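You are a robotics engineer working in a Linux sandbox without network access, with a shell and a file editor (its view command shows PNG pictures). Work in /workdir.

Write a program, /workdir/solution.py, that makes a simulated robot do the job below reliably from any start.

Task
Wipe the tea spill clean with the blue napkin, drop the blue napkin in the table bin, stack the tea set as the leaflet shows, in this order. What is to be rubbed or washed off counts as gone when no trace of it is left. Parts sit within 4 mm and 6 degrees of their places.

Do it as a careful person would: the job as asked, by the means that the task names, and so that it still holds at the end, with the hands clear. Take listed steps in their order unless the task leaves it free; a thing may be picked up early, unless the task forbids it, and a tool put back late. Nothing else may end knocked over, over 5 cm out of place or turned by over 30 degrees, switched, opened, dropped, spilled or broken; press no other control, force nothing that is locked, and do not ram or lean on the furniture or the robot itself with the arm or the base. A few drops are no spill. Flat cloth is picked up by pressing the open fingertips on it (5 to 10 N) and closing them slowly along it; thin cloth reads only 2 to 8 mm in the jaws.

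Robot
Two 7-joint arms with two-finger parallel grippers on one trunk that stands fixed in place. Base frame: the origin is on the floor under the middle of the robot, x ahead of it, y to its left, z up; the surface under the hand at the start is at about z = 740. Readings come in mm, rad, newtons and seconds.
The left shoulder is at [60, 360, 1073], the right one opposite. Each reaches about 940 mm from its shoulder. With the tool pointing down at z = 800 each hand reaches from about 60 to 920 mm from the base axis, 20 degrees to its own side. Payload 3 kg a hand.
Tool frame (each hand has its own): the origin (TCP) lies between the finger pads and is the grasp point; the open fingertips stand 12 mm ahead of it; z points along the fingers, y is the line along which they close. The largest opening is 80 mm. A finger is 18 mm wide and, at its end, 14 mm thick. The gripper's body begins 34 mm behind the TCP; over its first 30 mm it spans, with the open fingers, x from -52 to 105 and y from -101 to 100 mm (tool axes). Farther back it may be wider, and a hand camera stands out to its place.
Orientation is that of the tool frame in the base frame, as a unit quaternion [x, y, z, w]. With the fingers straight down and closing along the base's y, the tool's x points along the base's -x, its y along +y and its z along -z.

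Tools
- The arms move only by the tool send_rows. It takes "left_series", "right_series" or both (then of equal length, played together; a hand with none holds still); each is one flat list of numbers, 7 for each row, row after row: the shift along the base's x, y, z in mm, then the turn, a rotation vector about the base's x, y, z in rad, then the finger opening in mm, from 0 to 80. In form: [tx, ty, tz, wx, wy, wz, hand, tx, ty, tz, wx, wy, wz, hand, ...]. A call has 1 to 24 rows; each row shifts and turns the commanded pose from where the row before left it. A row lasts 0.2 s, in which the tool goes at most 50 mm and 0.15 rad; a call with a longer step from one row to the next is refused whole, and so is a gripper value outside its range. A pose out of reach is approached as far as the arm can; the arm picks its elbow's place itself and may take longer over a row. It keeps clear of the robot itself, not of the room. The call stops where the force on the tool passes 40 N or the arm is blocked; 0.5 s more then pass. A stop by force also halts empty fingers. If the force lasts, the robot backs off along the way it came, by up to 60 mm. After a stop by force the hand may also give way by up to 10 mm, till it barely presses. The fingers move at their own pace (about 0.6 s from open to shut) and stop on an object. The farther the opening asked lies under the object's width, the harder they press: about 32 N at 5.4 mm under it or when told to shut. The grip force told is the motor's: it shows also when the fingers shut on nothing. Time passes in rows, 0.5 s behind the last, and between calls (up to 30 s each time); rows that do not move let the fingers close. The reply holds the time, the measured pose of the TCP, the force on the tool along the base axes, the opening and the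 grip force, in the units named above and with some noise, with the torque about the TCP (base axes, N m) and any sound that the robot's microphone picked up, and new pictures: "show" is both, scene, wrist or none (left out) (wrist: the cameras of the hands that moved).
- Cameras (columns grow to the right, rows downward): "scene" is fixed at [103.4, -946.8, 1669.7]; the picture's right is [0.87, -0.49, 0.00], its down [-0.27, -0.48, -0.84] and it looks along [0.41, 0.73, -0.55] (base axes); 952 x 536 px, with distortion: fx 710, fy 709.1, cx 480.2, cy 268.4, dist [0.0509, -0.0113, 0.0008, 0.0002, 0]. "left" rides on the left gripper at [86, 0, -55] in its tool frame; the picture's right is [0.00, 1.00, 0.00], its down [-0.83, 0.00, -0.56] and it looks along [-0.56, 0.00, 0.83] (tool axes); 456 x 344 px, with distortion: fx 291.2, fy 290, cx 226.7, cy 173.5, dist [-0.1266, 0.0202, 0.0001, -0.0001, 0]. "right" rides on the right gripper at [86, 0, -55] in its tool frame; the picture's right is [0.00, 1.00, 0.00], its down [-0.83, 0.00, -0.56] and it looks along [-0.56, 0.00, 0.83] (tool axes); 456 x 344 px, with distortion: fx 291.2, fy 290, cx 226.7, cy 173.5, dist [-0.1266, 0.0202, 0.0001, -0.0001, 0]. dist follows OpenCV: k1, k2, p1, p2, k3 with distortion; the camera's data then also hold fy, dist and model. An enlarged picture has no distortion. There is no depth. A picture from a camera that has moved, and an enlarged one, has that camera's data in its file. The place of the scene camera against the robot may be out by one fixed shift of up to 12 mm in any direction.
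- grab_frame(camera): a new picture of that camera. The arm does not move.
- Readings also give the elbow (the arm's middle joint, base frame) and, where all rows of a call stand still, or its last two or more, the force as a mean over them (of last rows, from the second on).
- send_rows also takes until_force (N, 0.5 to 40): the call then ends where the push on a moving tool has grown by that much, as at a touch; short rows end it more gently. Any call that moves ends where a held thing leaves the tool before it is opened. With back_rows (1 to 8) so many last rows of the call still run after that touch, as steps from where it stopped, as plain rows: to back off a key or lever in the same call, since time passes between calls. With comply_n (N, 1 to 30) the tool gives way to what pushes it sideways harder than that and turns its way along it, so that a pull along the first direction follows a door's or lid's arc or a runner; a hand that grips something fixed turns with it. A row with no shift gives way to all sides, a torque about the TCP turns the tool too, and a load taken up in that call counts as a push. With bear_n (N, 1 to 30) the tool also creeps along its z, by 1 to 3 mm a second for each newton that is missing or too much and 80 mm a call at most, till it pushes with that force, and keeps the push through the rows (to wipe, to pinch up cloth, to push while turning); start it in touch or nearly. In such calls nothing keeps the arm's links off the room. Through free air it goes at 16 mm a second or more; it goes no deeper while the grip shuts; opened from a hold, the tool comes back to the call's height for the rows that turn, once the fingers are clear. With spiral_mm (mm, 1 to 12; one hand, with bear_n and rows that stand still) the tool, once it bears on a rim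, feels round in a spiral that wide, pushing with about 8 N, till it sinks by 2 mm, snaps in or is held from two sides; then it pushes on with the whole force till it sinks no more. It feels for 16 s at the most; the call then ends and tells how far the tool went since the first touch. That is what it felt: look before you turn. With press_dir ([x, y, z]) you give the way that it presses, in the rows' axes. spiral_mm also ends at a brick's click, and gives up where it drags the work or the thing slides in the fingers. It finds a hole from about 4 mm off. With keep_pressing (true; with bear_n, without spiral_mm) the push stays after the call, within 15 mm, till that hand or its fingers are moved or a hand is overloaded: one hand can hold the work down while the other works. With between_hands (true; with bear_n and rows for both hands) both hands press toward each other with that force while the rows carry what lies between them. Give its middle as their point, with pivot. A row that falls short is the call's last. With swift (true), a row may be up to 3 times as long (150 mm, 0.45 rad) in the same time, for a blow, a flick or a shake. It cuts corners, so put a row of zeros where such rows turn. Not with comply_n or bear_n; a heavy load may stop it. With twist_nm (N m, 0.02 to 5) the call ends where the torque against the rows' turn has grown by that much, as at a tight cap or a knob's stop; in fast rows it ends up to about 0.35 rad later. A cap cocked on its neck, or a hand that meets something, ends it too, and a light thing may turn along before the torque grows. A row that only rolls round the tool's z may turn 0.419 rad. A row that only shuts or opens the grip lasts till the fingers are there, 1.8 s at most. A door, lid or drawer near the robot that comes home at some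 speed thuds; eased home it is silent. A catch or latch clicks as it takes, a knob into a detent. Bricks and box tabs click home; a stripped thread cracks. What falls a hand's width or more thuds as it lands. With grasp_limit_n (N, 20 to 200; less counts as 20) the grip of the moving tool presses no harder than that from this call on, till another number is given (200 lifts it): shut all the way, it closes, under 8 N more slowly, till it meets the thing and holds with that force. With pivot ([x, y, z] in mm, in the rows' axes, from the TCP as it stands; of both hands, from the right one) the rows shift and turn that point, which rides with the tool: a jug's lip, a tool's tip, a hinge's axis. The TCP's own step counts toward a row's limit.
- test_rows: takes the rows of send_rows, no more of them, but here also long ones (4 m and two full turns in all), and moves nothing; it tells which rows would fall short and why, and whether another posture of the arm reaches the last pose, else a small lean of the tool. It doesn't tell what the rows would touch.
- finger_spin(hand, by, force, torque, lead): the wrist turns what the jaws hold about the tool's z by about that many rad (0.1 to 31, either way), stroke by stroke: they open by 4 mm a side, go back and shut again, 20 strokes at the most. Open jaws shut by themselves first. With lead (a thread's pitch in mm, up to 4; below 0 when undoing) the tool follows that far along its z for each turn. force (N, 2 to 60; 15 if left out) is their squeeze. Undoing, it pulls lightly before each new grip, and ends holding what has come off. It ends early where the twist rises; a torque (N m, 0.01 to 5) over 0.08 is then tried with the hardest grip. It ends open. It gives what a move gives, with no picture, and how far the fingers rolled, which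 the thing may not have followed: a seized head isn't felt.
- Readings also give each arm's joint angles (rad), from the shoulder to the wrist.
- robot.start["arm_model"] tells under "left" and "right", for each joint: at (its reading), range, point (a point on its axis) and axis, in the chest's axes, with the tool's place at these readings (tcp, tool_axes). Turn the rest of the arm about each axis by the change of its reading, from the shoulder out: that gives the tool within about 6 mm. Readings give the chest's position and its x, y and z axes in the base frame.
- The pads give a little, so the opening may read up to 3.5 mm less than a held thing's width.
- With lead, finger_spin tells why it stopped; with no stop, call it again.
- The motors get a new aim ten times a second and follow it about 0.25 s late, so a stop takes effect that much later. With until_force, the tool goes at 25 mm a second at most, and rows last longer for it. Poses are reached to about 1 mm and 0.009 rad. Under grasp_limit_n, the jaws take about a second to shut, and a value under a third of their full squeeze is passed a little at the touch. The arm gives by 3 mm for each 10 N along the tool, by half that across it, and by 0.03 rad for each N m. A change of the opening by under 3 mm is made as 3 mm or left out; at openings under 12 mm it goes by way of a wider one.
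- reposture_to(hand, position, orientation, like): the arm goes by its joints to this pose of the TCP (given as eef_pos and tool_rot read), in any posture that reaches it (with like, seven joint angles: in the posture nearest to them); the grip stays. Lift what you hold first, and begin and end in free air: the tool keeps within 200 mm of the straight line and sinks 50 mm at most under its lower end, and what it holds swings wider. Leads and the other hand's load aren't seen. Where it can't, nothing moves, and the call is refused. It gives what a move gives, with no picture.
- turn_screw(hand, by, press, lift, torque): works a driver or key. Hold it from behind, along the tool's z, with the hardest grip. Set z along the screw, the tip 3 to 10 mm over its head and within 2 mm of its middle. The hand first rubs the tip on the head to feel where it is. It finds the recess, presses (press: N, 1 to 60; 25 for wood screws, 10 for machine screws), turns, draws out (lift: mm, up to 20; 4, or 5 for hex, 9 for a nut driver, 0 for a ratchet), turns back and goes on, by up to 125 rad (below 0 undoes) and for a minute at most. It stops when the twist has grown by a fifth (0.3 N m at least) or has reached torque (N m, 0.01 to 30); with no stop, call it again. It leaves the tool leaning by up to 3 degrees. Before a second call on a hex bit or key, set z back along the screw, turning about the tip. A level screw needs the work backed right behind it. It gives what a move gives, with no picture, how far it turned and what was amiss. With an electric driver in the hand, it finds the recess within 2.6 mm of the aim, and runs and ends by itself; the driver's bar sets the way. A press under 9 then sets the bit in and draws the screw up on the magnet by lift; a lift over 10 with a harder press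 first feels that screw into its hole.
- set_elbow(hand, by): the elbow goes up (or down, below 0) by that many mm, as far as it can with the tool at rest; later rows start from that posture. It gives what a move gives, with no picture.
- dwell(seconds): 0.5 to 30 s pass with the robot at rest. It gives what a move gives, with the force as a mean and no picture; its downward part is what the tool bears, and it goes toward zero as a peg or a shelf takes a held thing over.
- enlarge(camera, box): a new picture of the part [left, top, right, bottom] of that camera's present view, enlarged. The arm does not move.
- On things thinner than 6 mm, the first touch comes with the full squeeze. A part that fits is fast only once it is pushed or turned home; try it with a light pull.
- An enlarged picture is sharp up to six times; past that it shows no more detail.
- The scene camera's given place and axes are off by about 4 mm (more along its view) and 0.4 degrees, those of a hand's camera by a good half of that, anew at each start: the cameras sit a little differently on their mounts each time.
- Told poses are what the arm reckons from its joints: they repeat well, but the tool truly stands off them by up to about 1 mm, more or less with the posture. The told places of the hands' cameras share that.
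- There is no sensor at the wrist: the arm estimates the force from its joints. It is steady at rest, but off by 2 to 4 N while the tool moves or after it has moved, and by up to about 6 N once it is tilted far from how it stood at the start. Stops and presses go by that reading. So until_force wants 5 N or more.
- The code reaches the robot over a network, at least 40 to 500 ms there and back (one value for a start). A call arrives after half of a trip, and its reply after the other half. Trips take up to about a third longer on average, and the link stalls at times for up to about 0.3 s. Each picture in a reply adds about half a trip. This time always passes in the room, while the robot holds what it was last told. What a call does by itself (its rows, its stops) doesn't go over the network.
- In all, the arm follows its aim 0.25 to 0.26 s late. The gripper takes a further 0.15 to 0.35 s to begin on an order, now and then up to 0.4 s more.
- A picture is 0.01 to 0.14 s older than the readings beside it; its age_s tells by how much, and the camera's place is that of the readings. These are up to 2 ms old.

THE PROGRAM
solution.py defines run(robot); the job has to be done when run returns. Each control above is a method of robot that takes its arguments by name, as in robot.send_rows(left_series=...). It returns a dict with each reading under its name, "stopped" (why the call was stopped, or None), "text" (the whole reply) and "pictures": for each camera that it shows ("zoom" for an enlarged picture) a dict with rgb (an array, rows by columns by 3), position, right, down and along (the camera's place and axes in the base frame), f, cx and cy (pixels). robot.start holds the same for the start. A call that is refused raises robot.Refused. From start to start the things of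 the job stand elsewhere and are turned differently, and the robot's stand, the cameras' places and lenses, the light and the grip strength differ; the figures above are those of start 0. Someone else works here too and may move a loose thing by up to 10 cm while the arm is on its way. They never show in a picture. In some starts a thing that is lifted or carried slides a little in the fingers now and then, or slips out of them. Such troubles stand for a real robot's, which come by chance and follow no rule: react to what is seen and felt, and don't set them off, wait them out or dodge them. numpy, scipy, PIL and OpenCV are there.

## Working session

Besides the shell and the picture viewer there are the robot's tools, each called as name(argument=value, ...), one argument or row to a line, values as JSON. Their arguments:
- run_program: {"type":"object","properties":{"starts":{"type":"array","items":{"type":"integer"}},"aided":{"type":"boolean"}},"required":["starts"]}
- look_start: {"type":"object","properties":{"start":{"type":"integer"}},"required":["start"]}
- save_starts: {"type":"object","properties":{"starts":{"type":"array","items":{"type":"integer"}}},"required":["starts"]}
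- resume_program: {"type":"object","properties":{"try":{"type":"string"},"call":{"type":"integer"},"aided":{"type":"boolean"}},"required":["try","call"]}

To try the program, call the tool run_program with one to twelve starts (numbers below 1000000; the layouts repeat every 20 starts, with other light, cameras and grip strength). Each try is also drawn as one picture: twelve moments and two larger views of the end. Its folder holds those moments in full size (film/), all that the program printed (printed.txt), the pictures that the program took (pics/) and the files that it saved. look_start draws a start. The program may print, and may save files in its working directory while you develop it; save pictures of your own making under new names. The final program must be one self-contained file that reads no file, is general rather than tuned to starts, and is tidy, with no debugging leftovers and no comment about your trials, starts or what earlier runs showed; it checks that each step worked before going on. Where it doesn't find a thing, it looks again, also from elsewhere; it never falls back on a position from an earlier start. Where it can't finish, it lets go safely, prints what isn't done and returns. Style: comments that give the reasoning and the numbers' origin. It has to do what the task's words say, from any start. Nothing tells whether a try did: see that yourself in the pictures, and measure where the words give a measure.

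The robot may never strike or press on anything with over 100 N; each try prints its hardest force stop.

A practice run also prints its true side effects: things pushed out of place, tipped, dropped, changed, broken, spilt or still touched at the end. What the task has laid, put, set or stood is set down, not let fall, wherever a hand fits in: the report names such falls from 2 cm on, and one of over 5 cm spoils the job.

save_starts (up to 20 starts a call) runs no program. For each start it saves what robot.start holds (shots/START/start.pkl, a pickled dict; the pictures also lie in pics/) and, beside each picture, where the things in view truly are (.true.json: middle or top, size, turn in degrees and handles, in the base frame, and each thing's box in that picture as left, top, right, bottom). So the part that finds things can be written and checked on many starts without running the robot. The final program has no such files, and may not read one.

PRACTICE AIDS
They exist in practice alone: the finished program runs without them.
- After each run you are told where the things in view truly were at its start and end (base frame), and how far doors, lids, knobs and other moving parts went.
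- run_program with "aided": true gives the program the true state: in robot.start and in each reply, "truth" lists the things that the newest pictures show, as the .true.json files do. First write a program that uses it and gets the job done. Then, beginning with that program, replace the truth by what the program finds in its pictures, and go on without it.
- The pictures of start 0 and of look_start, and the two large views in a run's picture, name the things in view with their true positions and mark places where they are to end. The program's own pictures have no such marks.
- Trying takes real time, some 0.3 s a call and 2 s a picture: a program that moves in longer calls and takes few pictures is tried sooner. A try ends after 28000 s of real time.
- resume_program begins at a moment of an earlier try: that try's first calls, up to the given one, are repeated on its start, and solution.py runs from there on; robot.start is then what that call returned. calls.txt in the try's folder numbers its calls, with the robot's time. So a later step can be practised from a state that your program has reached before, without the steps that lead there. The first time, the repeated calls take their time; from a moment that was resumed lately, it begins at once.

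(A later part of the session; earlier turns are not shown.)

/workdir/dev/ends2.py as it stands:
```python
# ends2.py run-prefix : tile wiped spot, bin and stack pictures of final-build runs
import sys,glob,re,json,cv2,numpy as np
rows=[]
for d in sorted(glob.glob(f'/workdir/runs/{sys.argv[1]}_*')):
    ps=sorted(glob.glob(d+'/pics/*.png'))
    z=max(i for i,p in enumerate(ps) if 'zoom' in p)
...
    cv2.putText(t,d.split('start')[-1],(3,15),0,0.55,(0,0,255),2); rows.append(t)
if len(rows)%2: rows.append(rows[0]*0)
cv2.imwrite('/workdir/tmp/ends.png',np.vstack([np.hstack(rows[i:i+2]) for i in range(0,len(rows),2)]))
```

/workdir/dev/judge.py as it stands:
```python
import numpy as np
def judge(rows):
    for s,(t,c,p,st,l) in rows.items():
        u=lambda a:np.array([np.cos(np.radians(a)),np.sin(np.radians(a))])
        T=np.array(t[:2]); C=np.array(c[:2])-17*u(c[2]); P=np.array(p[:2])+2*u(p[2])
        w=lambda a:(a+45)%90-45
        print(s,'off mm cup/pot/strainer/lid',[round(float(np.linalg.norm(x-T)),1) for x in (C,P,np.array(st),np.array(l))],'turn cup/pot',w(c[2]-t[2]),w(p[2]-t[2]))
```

run_program(
  starts=[312,313,314,315,316,317,318,319,320,321,322,323],
)

```text
start 312: the program ran to its end; ended at 693 s after 431 calls; force stops 0; side effects: none; picture: runs/041_start312/film.png
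truly, at the start (base frame, mm): blue napkin middle [645.0, 315.0, 759.0], its own corners [[590.0, 367.0, 750.0], [590.0, 262.0, 752.0], [700.0, 262.0, 751.0], [700.0, 368.0, 751.0]], 100% lying open; square trivet middle [785.0, 93.0, 743.0], turned -105.0 degrees; tea cup middle [610.0, 146.0, 773.0], turned -85.0 degrees; teapot middle [739.0, -151.0, 777.0], turned -147.0 degrees; tea strainer middle [580.0, -224.0, 771.0], turned -108.0 degrees; teapot lid middle [635.0, -3.0, 756.0], turned 11.0 degrees; table bin middle [831.0, 321.0, 790.0], turned -1.0 degrees
truly, at the end (base frame, mm): square trivet middle [785.0, 93.0, 743.0], turned -105.0 degrees; tea cup middle [780.0, 77.0, 780.0], turned -104.0 degrees; teapot middle [784.0, 94.0, 841.0], turned -105.0 degrees; tea strainer middle [783.0, 92.0, 857.0], turned -93.0 degrees; teapot lid middle [782.0, 92.0, 897.0], turned 12.0 degrees; napkin rest middle [645.0, 315.0, 751.0], turned -90.0 degrees
Trying to stack the tea set: the cup is not where it should be
Done.

start 313: the program ran to its end; ended at 509 s after 288 calls; force stops 0; side effects: none; picture: runs/041_start313/film.png
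truly, at the start (base frame, mm): blue napkin middle [615.0, 104.0, 759.0], its own corners [[540.0, 116.0, 750.0], [599.0, 29.0, 752.0], [690.0, 91.0, 751.0], [631.0, 178.0, 751.0]], 100% lying open; square trivet middle [789.0, -3.0, 743.0], turned -92.0 degrees; tea cup middle [614.0, -27.0, 773.0], turned -103.0 degrees; teapot middle [757.0, -323.0, 777.0], turned -80.0 degrees; tea strainer middle [736.0, -140.0, 771.0], turned -162.0 degrees; teapot lid middle [606.0, -193.0, 756.0], turned -26.0 degrees; napkin rest middle [615.0, 104.0, 751.0], turned -56.0 degrees
truly, at the end (base frame, mm): square trivet middle [789.0, -3.0, 743.0], turned -92.0 degrees; tea cup middle [789.0, -19.0, 780.0], turned -92.0 degrees; teapot middle [790.0, 0.0, 841.0], turned -92.0 degrees; tea strainer middle [789.0, -1.0, 857.0], turned -165.0 degrees; teapot lid middle [789.0, -2.0, 897.0], turned -28.0 degrees
Done.

start 314: the program ran to its end; ended at 694 s after 403 calls; force stops 0; side effects: none; picture: runs/041_start314/film.png
truly, at the start (base frame, mm): blue napkin middle [656.0, 274.0, 759.0], its own corners [[610.0, 334.0, 750.0], [594.0, 230.0, 752.0], [702.0, 213.0, 751.0], [719.0, 317.0, 751.0]], 100% lying open; tea spill middle [630.0, 225.0, 740.0], turned 0.0 degrees; square trivet middle [773.0, 135.0, 743.0], turned -87.0 degrees; tea cup middle [630.0, 130.0, 773.0], turned 89.0 degrees; teapot middle [704.0, -57.0, 777.0], turned 98.0 degrees; tea strainer middle [802.0, -202.0, 771.0], turned -10.0 degrees; teapot lid middle [598.0, -6.0, 756.0], turned -1.0 degrees
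truly, at the end (base frame, mm): blue napkin middle [846.0, 359.0, 754.0], its own corners [[806.0, 328.0, 761.0], [878.0, 318.0, 748.0], [884.0, 388.0, 753.0], [848.0, 390.0, 786.0]], 43% lying open; square trivet middle [773.0, 135.0, 743.0], turned -87.0 degrees; tea cup middle [774.0, 119.0, 780.0], turned -87.0 degrees; teapot middle [773.0, 137.0, 841.0], turned -86.0 degrees; tea strainer middle [773.0, 135.0, 857.0], turned 24.0 degrees; teapot lid middle [773.0, 136.0, 897.0], turned 32.0 degrees
Trying to stack the tea set: stopped in row 6 (left hand): the held thing left the tool; the commanded pose is now the measured one
Trying to stack the tea set: the lid has slid too far in the fingers to be carried
Done.

start 315: the program ran to its end; ended at 443 s after 235 calls; force stops 0; side effects: none; picture: runs/041_start315/film.png
truly, at the start (base frame, mm): blue napkin middle [645.0, 165.0, 759.0], its own corners [[590.0, 217.0, 750.0], [590.0, 112.0, 752.0], [700.0, 112.0, 751.0], [700.0, 218.0, 751.0]], 100% lying open; tea spill middle [630.0, 25.0, 740.0], turned 0.0 degrees; table bin top [856.0, 137.0, 744.0], turned 10.0 degrees; square trivet middle [787.0, -87.0, 743.0], turned -85.0 degrees; tea cup middle [613.0, -106.0, 773.0], turned -173.0 degrees; teapot middle [736.0, -337.0, 777.0], turned 102.0 degrees; tea strainer middle [560.0, -403.0, 771.0], turned -105.0 degrees; teapot lid middle [589.0, -264.0, 756.0], turned -12.0 degrees; table bin middle [856.0, 137.0, 790.0], turned 10.0 degrees
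truly, at the end (base frame, mm): blue napkin middle [837.0, 149.0, 753.0], its own corners [[786.0, 175.0, 744.0], [841.0, 97.0, 744.0], [896.0, 135.0, 747.0], [834.0, 199.0, 744.0]], 52% lying open; table bin top [856.0, 137.0, 744.0], turned 10.0 degrees; square trivet middle [787.0, -86.0, 743.0], turned -85.0 degrees; tea cup middle [789.0, -103.0, 780.0], turned -84.0 degrees; teapot middle [787.0, -84.0, 841.0], turned -85.0 degrees; tea strainer middle [786.0, -84.0, 857.0], turned -84.0 degrees; teapot lid middle [786.0, -84.0, 897.0], turned -2.0 degrees
Done.

start 316: the program ran to its end; ended at 495 s after 308 calls; force stops 0; side effects: none; picture: runs/041_start316/film.png
truly, at the start (base frame, mm): blue napkin middle [709.0, 162.0, 759.0], its own corners [[638.0, 188.0, 750.0], [681.0, 91.0, 752.0], [781.0, 136.0, 751.0], [739.0, 233.0, 751.0]], 100% lying open; tea spill middle [630.0, 125.0, 740.0], turned 0.0 degrees; table bin top [896.0, 277.0, 744.0], turned -3.0 degrees; square trivet middle [750.0, -40.0, 743.0], turned 87.0 degrees; tea cup middle [575.0, 100.0, 773.0], turned 121.0 degrees; teapot middle [734.0, -284.0, 777.0], turned 145.0 degrees; tea strainer middle [578.0, -254.0, 771.0], turned -38.0 degrees; teapot lid middle [603.0, -58.0, 756.0], turned -83.0 degrees; napkin rest middle [709.0, 162.0, 751.0], turned -66.0 degrees
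truly, at the end (base frame, mm): blue napkin middle [912.0, 286.0, 752.0], its own corners [[856.0, 291.0, 745.0], [901.0, 233.0, 754.0], [955.0, 316.0, 769.0], [921.0, 330.0, 749.0]], 48% lying open; square trivet middle [750.0, -40.0, 743.0], turned 87.0 degrees; tea cup middle [750.0, -57.0, 780.0], turned -93.0 degrees; teapot middle [751.0, -38.0, 841.0], turned -93.0 degrees; tea strainer middle [749.0, -39.0, 857.0], turned -26.0 degrees; teapot lid middle [750.0, -39.0, 897.0], turned -86.0 degrees
Trying to put the napkin's block back: stopped in row 5 (left hand): the held thing left the tool; the commanded pose is now the measured one
Done.

start 317: the program ran to its end; ended at 459 s after 309 calls; force stops 0; side effects: none; picture: runs/041_start317/film.png
truly, at the start (base frame, mm): blue napkin middle [617.0, 267.0, 759.0], its own corners [[569.0, 326.0, 750.0], [556.0, 221.0, 752.0], [665.0, 209.0, 751.0], [678.0, 313.0, 751.0]], 100% lying open; table bin top [863.0, 367.0, 744.0], turned 19.0 degrees; square trivet middle [776.0, 129.0, 743.0], turned -92.0 degrees; tea cup middle [641.0, 139.0, 773.0], turned -88.0 degrees; teapot middle [758.0, -161.0, 777.0], turned 57.0 degrees; tea strainer middle [611.0, -220.0, 771.0], turned 148.0 degrees; teapot lid middle [599.0, -73.0, 756.0], turned -31.0 degrees; table bin middle [863.0, 367.0, 790.0], turned 19.0 degrees
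truly, at the end (base frame, mm): blue napkin middle [846.0, 372.0, 751.0], its own corners [[811.0, 331.0, 756.0], [856.0, 327.0, 753.0], [908.0, 381.0, 744.0], [836.0, 426.0, 758.0]], 53% lying open; square trivet middle [776.0, 129.0, 743.0], turned -92.0 degrees; tea cup middle [775.0, 112.0, 780.0], turned -93.0 degrees; teapot middle [777.0, 131.0, 841.0], turned -92.0 degrees; tea strainer middle [776.0, 128.0, 857.0], turned 176.0 degrees; teapot lid middle [775.0, 128.0, 897.0], turned -3.0 degrees
Done.

start 318: the program ran to its end; ended at 467 s after 242 calls; force stops 0; side effects: none; picture: runs/041_start318/film.png
truly, at the start (base frame, mm): blue napkin middle [645.0, 265.0, 759.0], its own corners [[590.0, 317.0, 750.0], [590.0, 212.0, 752.0], [700.0, 212.0, 751.0], [700.0, 318.0, 751.0]], 100% lying open; tea spill middle [630.0, 125.0, 740.0], turned 0.0 degrees; square trivet middle [761.0, -10.0, 743.0], turned -92.0 degrees; tea cup middle [599.0, 5.0, 773.0], turned 125.0 degrees; teapot middle [708.0, -254.0, 777.0], turned 84.0 degrees; tea strainer middle [546.0, -239.0, 771.0], turned 56.0 degrees; teapot lid middle [597.0, -119.0, 756.0], turned -10.0 degrees
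truly, at the end (base frame, mm): blue napkin middle [902.0, 274.0, 752.0], its own corners [[843.0, 264.0, 744.0], [925.0, 226.0, 744.0], [940.0, 299.0, 745.0], [879.0, 318.0, 750.0]], 54% lying open; table bin top [924.0, 274.0, 744.0], turned 5.0 degrees; square trivet middle [761.0, -10.0, 743.0], turned -92.0 degrees; tea cup middle [760.0, -26.0, 780.0], turned -91.0 degrees; teapot middle [760.0, -8.0, 841.0], turned -92.0 degrees; tea strainer middle [761.0, -10.0, 857.0], turned 69.0 degrees; teapot lid middle [762.0, -10.0, 897.0], turned -12.0 degrees
Done.

start 319: the program ran to its end; ended at 466 s after 303 calls; force stops 0; side effects: none; picture: runs/041_start319/film.png
truly, at the start (base frame, mm): blue napkin middle [713.0, 172.0, 759.0], its own corners [[650.0, 213.0, 750.0], [669.0, 110.0, 752.0], [777.0, 130.0, 751.0], [758.0, 234.0, 751.0]], 100% lying open; tea spill middle [630.0, 125.0, 740.0], turned 0.0 degrees; square trivet middle [748.0, -64.0, 743.0], turned -178.0 degrees; tea cup middle [585.0, 88.0, 773.0], turned 82.0 degrees; teapot middle [748.0, -273.0, 777.0], turned 38.0 degrees; tea strainer middle [593.0, -267.0, 771.0], turned -128.0 degrees; teapot lid middle [587.0, -114.0, 756.0], turned -29.0 degrees
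truly, at the end (base frame, mm): square trivet middle [748.0, -64.0, 743.0], turned -178.0 degrees; tea cup middle [749.0, -82.0, 780.0], turned -88.0 degrees; teapot middle [748.0, -62.0, 841.0], turned -88.0 degrees
Done.

start 320: the program ran to its end; ended at 417 s after 263 calls; force stops 0; side effects: none; picture: runs/041_start320/film.png
truly, at the start (base frame, mm): blue napkin middle [645.0, 265.0, 759.0], its own corners [[590.0, 317.0, 750.0], [590.0, 212.0, 752.0], [700.0, 212.0, 751.0], [700.0, 318.0, 751.0]], 100% lying open; tea spill middle [630.0, 125.0, 740.0], turned 0.0 degrees; square trivet middle [785.0, 57.0, 743.0], turned -95.0 degrees; tea cup middle [609.0, 20.0, 773.0], turned 61.0 degrees; teapot middle [774.0, -150.0, 777.0], turned -5.0 degrees; tea strainer middle [712.0, -309.0, 771.0], turned -23.0 degrees; teapot lid middle [554.0, -153.0, 756.0], turned 137.0 degrees
truly, at the end (base frame, mm): square trivet middle [785.0, 57.0, 743.0], turned -95.0 degrees; tea cup middle [784.0, 40.0, 780.0], turned -95.0 degrees; teapot middle [786.0, 59.0, 841.0], turned -94.0 degrees; tea strainer middle [786.0, 57.0, 857.0], turned 3.0 degrees; teapot lid middle [785.0, 57.0, 897.0], turned 162.0 degrees
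Trying to wipe the spill: the cup is not where it should be
Done.

start 321: the program ran to its end; ended at 384 s after 243 calls; force stops 0; side effects: none; picture: runs/041_start321/film.png
truly, at the start (base frame, mm): blue napkin middle [645.0, 265.0, 759.0], its own corners [[590.0, 317.0, 750.0], [590.0, 212.0, 752.0], [700.0, 212.0, 751.0], [700.0, 318.0, 751.0]], 100% lying open; tea spill middle [630.0, 125.0, 740.0], turned 0.0 degrees; square trivet middle [780.0, 3.0, 743.0], turned -86.0 degrees; tea cup middle [600.0, 9.0, 773.0], turned -44.0 degrees; teapot middle [752.0, -239.0, 777.0], turned 119.0 degrees; tea strainer middle [594.0, -258.0, 771.0], turned 7.0 degrees; teapot lid middle [609.0, -140.0, 756.0], turned -31.0 degrees
truly, at the end (base frame, mm): square trivet middle [780.0, 3.0, 743.0], turned -86.0 degrees; tea cup middle [782.0, -14.0, 780.0], turned -86.0 degrees; teapot middle [780.0, 5.0, 841.0], turned -86.0 degrees; tea strainer middle [781.0, 2.0, 857.0], turned 27.0 degrees; teapot lid middle [780.0, 2.0, 897.0], turned -12.0 degrees
Done.

start 322: the program ran to its end; ended at 457 s after 287 calls; force stops 0; side effects: none; picture: runs/041_start322/film.png
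truly, at the start (base frame, mm): blue napkin middle [621.0, 52.0, 759.0], its own corners [[553.0, 87.0, 750.0], [583.0, -14.0, 752.0], [688.0, 18.0, 751.0], [658.0, 118.0, 751.0]], 100% lying open; square trivet middle [776.0, -53.0, 743.0], turned 179.0 degrees; tea cup middle [606.0, -80.0, 773.0], turned -53.0 degrees; teapot middle [789.0, -254.0, 777.0], turned -99.0 degrees; tea strainer middle [612.0, -343.0, 771.0], turned -14.0 degrees; teapot lid middle [669.0, -245.0, 756.0], turned -5.0 degrees
truly, at the end (base frame, mm): blue napkin middle [904.0, 177.0, 753.0], its own corners [[883.0, 129.0, 769.0], [943.0, 147.0, 747.0], [945.0, 207.0, 745.0], [878.0, 206.0, 778.0]], 43% lying open; table bin top [907.0, 181.0, 744.0], turned -7.0 degrees; square trivet middle [776.0, -53.0, 743.0], turned 179.0 degrees; tea cup middle [776.0, -71.0, 780.0], turned -91.0 degrees; teapot middle [777.0, -52.0, 841.0], turned -92.0 degrees; tea strainer middle [777.0, -55.0, 857.0], turned 0.0 degrees; teapot lid middle [777.0, -55.0, 897.0], turned 9.0 degrees
Done.

start 323: the program ran to its end; ended at 419 s after 254 calls; force stops 0; side effects: none; picture: runs/041_start323/film.png
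truly, at the start (base frame, mm): blue napkin middle [645.0, 365.0, 759.0], its own corners [[590.0, 417.0, 750.0], [590.0, 312.0, 752.0], [700.0, 312.0, 751.0], [700.0, 418.0, 751.0]], 100% lying open; square trivet middle [785.0, 119.0, 743.0], turned 98.0 degrees; tea cup middle [617.0, 214.0, 773.0], turned 170.0 degrees; teapot middle [731.0, -148.0, 777.0], turned -63.0 degrees; tea strainer middle [597.0, -85.0, 771.0], turned -103.0 degrees; teapot lid middle [616.0, 53.0, 756.0], turned 13.0 degrees
truly, at the end (base frame, mm): blue napkin middle [903.0, 372.0, 751.0], its own corners [[851.0, 335.0, 749.0], [941.0, 336.0, 745.0], [967.0, 403.0, 756.0], [862.0, 412.0, 744.0]], 60% lying open; square trivet middle [785.0, 119.0, 743.0], turned 98.0 degrees; tea cup middle [787.0, 102.0, 780.0], turned -83.0 degrees; teapot middle [784.0, 120.0, 841.0], turned -82.0 degrees; tea strainer middle [784.0, 119.0, 857.0], turned -81.0 degrees; teapot lid middle [784.0, 120.0, 897.0], turned 21.0 degrees; napkin rest middle [645.0, 365.0, 751.0], turned -90.0 degrees
Done.
```

```bash
cd /workdir && python dev/ends2.py 041; python - <<'E'
import sys; sys.path.insert(0,'dev')
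from judge import judge
judge({
312:((785,93,-105),(780,77,-104),(784,94,-105),(783,92),(782,92)),
313:((789,-3,-92),(789,-19,-92),(790,0,-92),(789,-1),(789,-2)),
314:((773,135,-87),(774,119,-87),(773,137,-86),(773,135),(773,136)),
315:((787,-86,-85),(789,-103,-84),(787,-84,-85),(786,-84),(786,-84)),
316:((750,-40,87),(750,-57,-93),(751,-38,-93),(749,-39),(750,-39)),
317:((776,129,-92),(775,112,-93),(777,131,-92),(776,128),(775,128)),
318:((761,-10,-92),(760,-26,-91),(760,-8,-92),(761,-10),(762,-10)),
319:((748,-64,-178),(749,-82,-88),(748,-62,-88),(float('nan'),0),(float('nan'),0)),
320:((785,57,-95),(784,40,-95),(786,59,-94),(786,57),(785,57)),
321:((780,3,-86),(782,-14,-86),(780,5,-86),(781,2),(780,2)),
322:((776,-53,179),(776,-71,-91),(777,-52,-92),(777,-55),(777,-55)),
323:((785,119,98),(787,102,-83),(784,120,-82),(784,119),(784,120)),
})
E
ls runs/041_start319 runs/041_start319/film
```

```text
312 off mm cup/pot/strainer/lid [1.0, 1.8, 2.2, 3.2] turn cup/pot 1 0
313 off mm cup/pot/strainer/lid [1.2, 1.4, 2.0, 1.0] turn cup/pot 0 0
314 off mm cup/pot/strainer/lid [1.0, 0.1, 0.0, 1.0] turn cup/pot 0 1
315 off mm cup/pot/strainer/lid [0.2, 0.2, 2.2, 2.2] turn cup/pot 1 0
316 off mm cup/pot/strainer/lid [0.9, 0.9, 1.4, 1.0] turn cup/pot 0 0
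317 off mm cup/pot/strainer/lid [0.1, 0.9, 1.0, 1.4] turn cup/pot -1 0
318 off mm cup/pot/strainer/lid [1.2, 1.1, 0.0, 1.0] turn cup/pot 1 0
319 off mm cup/pot/strainer/lid [1.1, 0.1, nan, nan] turn cup/pot 0 0
320 off mm cup/pot/strainer/lid [0.5, 0.9, 1.0, 0.0] turn cup/pot 0 1
321 off mm cup/pot/strainer/lid [0.8, 0.1, 1.4, 1.0] turn cup/pot 0 0
322 off mm cup/pot/strainer/lid [1.0, 1.4, 2.2, 2.2] turn cup/pot 0 -1
323 off mm cup/pot/strainer/lid [0.1, 1.2, 1.0, 1.4] turn cup/pot -1 0
runs/041_start319:
calls.txt
film
film.png
pics
printed.txt
solution.py

runs/041_start319/film:
00_0s.png
01_29s.png
02_55s.png
03_73s.png
04_100s.png
05_130s.png
06_165s.png
07_210s.png
08_268s.png
09_314s.png
10_393s.png
11_466s.png
```

View /workdir/runs/041_start319/film.png

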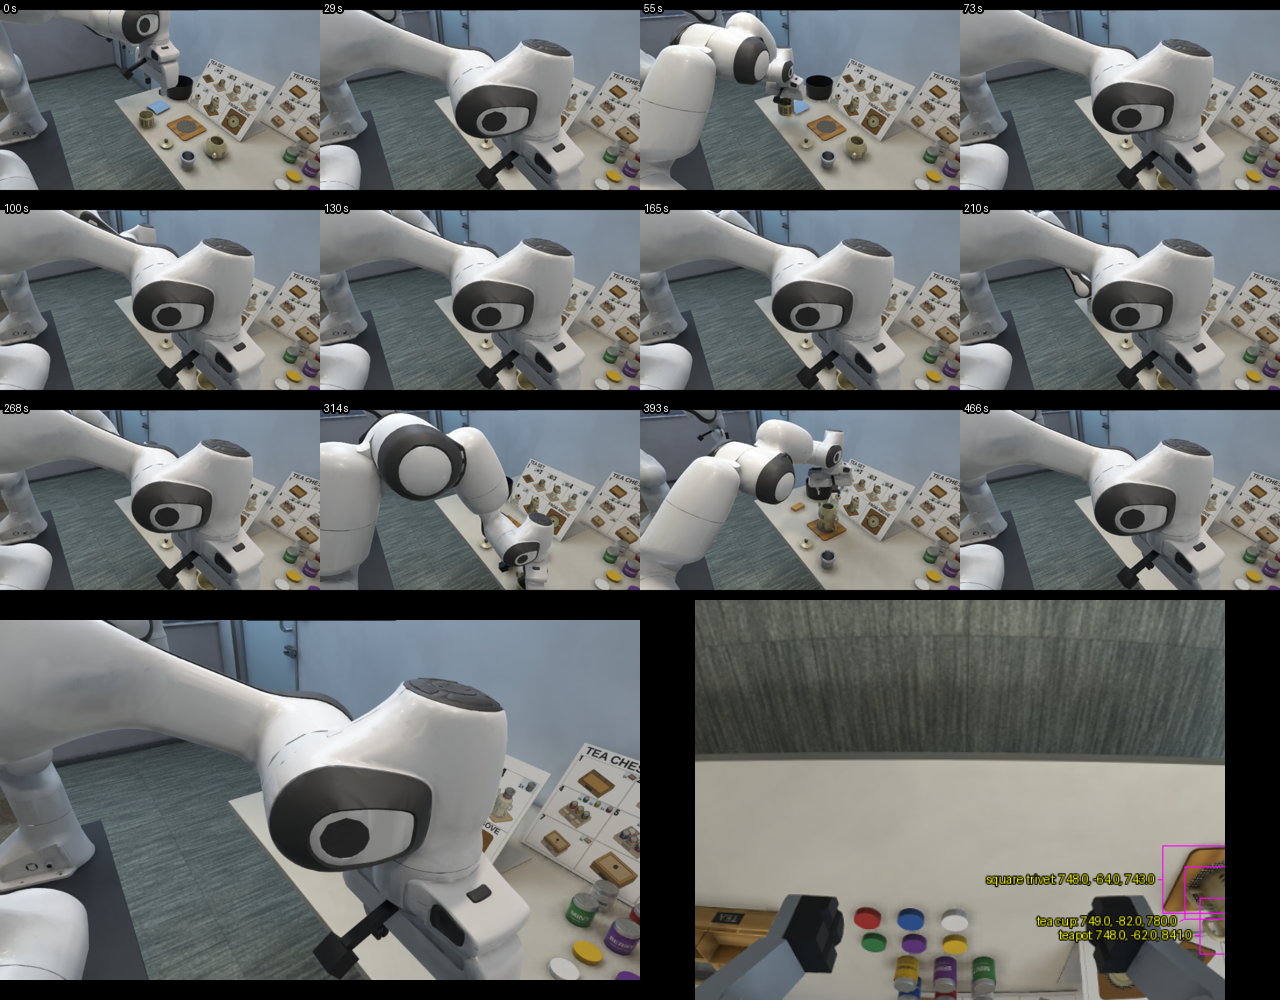

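View /workdir/tmp/ends.png

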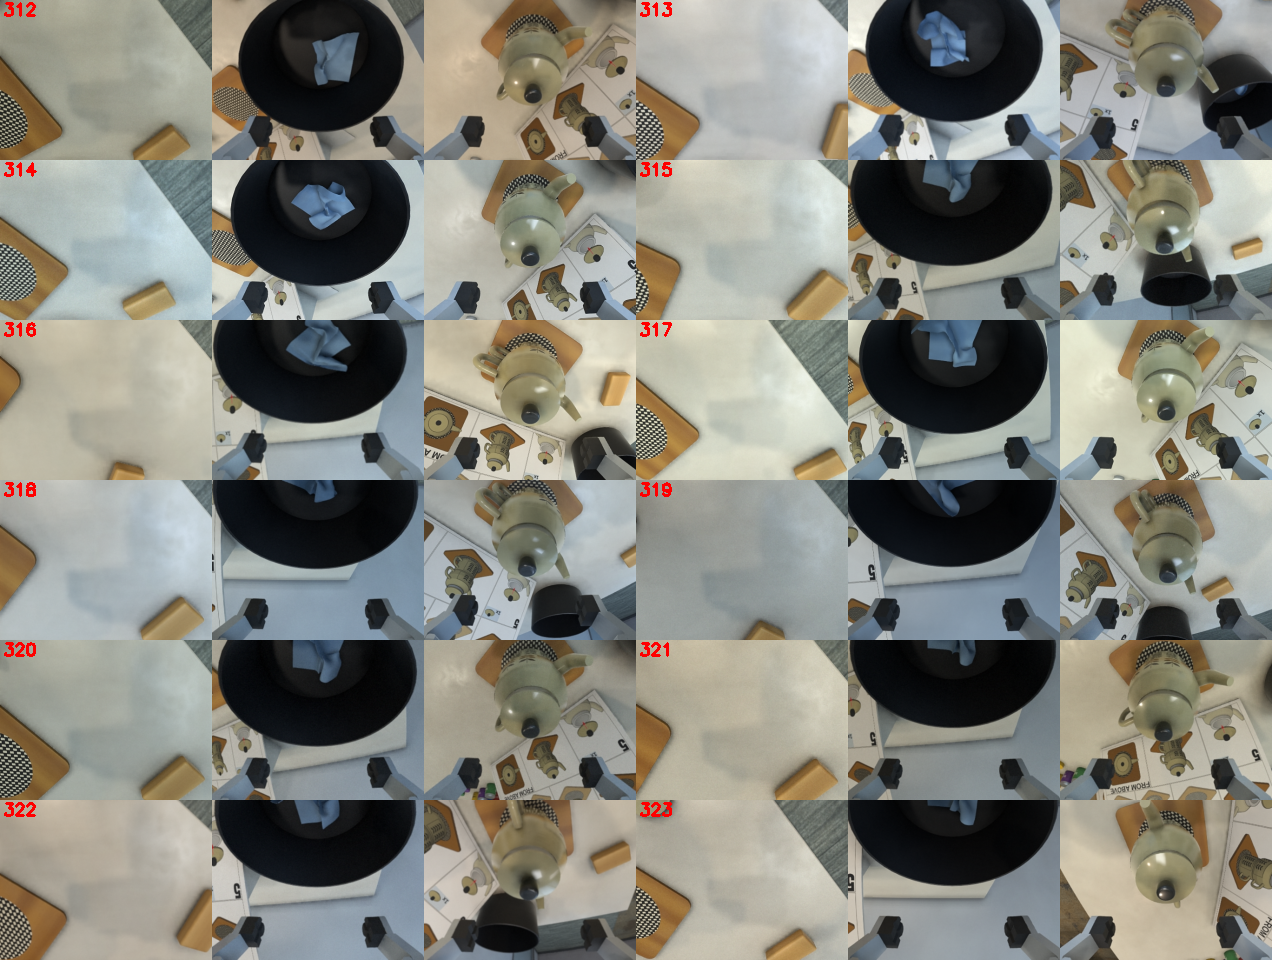

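```bash
cd /workdir && cat dev/ends2.py; ls runs/041_start319/pics | grep png | tail -8; grep -n "left the tool" runs/041_start314/calls.txt runs/041_start316/calls.txt | cut -c1-220
```

```text
# ends2.py run-prefix : tile wiped spot, bin and stack pictures of final-build runs
import sys,glob,re,json,cv2,numpy as np
rows=[]
for d in sorted(glob.glob(f'/workdir/runs/{sys.argv[1]}_*')):
    ps=sorted(glob.glob(d+'/pics/*.png'))
    z=max(i for i,p in enumerate(ps) if 'zoom' in p)
    def im(p): return cv2.resize(cv2.imread(p),(212,160),interpolation=cv2.INTER_AREA)
    t=np.ascontiguousarray(np.hstack([im(ps[z]),im(ps[min(z+1,len(ps)-1)]),im(ps[-1])]))
    cv2.putText(t,d.split('start')[-1],(3,15),0,0.55,(0,0,255),2); rows.append(t)
if len(rows)%2: rows.append(rows[0]*0)
cv2.imwrite('/workdir/tmp/ends.png',np.vstack([np.hstack(rows[i:i+2]) for i in range(0,len(rows),2)]))
298_right.png
301_right.png
310_right.png
316_right.png
321_right.png
329_right.png
332_right.png
340_right.png
```

```bash
cd /workdir && python - <<'E'
import cv2,numpy as np
d='runs/041_start319/pics/'
n=['310','316','321','329','332','340']
im=[cv2.putText(cv2.imread(d+k+'_right.png'),k,(5,20),0,0.7,(0,0,255),2) for k in n]
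cv2.imwrite('tmp/t319.png',np.vstack([np.hstack(im[:3]),np.hstack(im[3:])]))
E
cmp solution.py runs/041_start319/solution.py && echo "same as tested"; python -m py_compile solution.py && echo compiles; grep -nE "^import|^from" solution.py; grep -nEi "open\(|imread|imwrite|pickle|truth|np\.load|np\.save|debug|trial|start [0-9]|earlier run|time\.sleep" solution.py; grep -n "print(" solution.py
```

```text
same as tested
compiles
9:from collections import Counter, namedtuple
10:from contextlib import suppress
11:from copy import copy
12:from itertools import product
14:import cv2
15:import numpy as np
16:from scipy import ndimage
17:from scipy.optimize import least_squares
18:from scipy.spatial import cKDTree
19:from scipy.spatial.transform import Rotation
1407:        print("A speck near the spill does not rub off; taking it for a mark of the table.")
1589:            print(f"Trying to {aim}: {trouble}")
1610:        print(f"Drawing the hands back: {trouble}")
1611:    print("Not done: " + "; ".join(undone) if undone else "Done.")
```

View /workdir/tmp/t319.png

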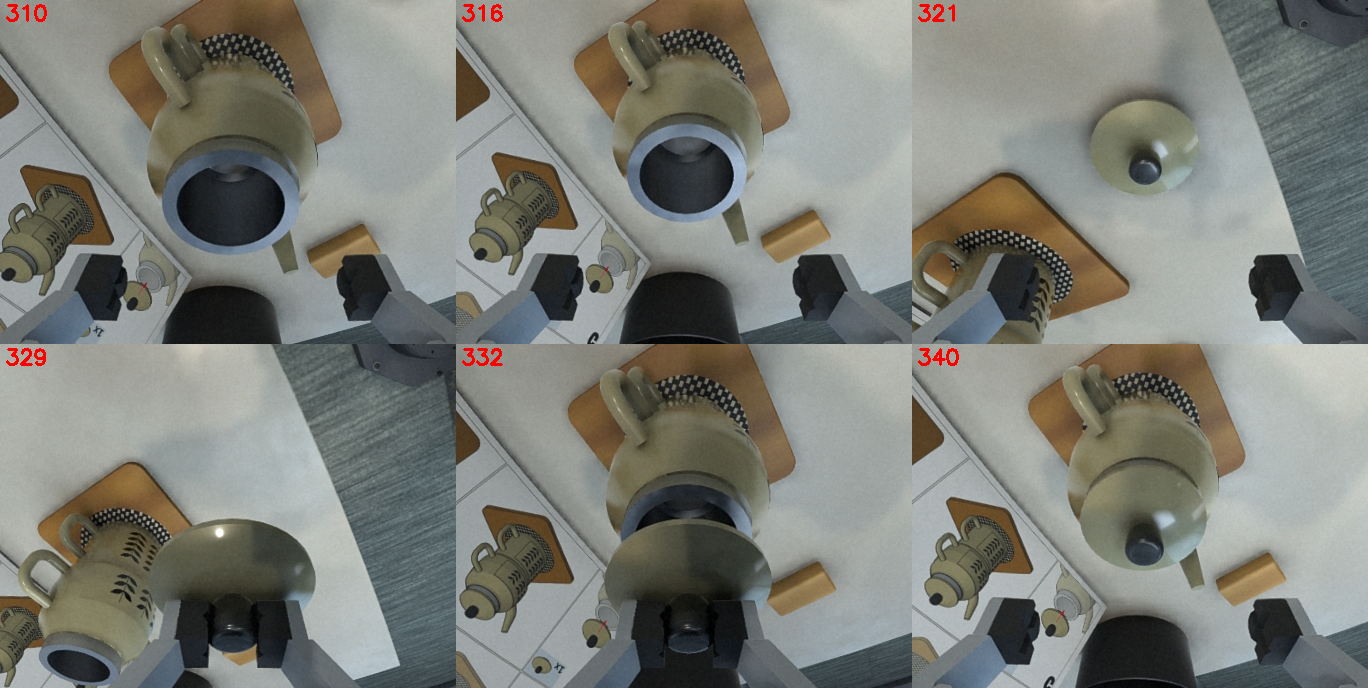

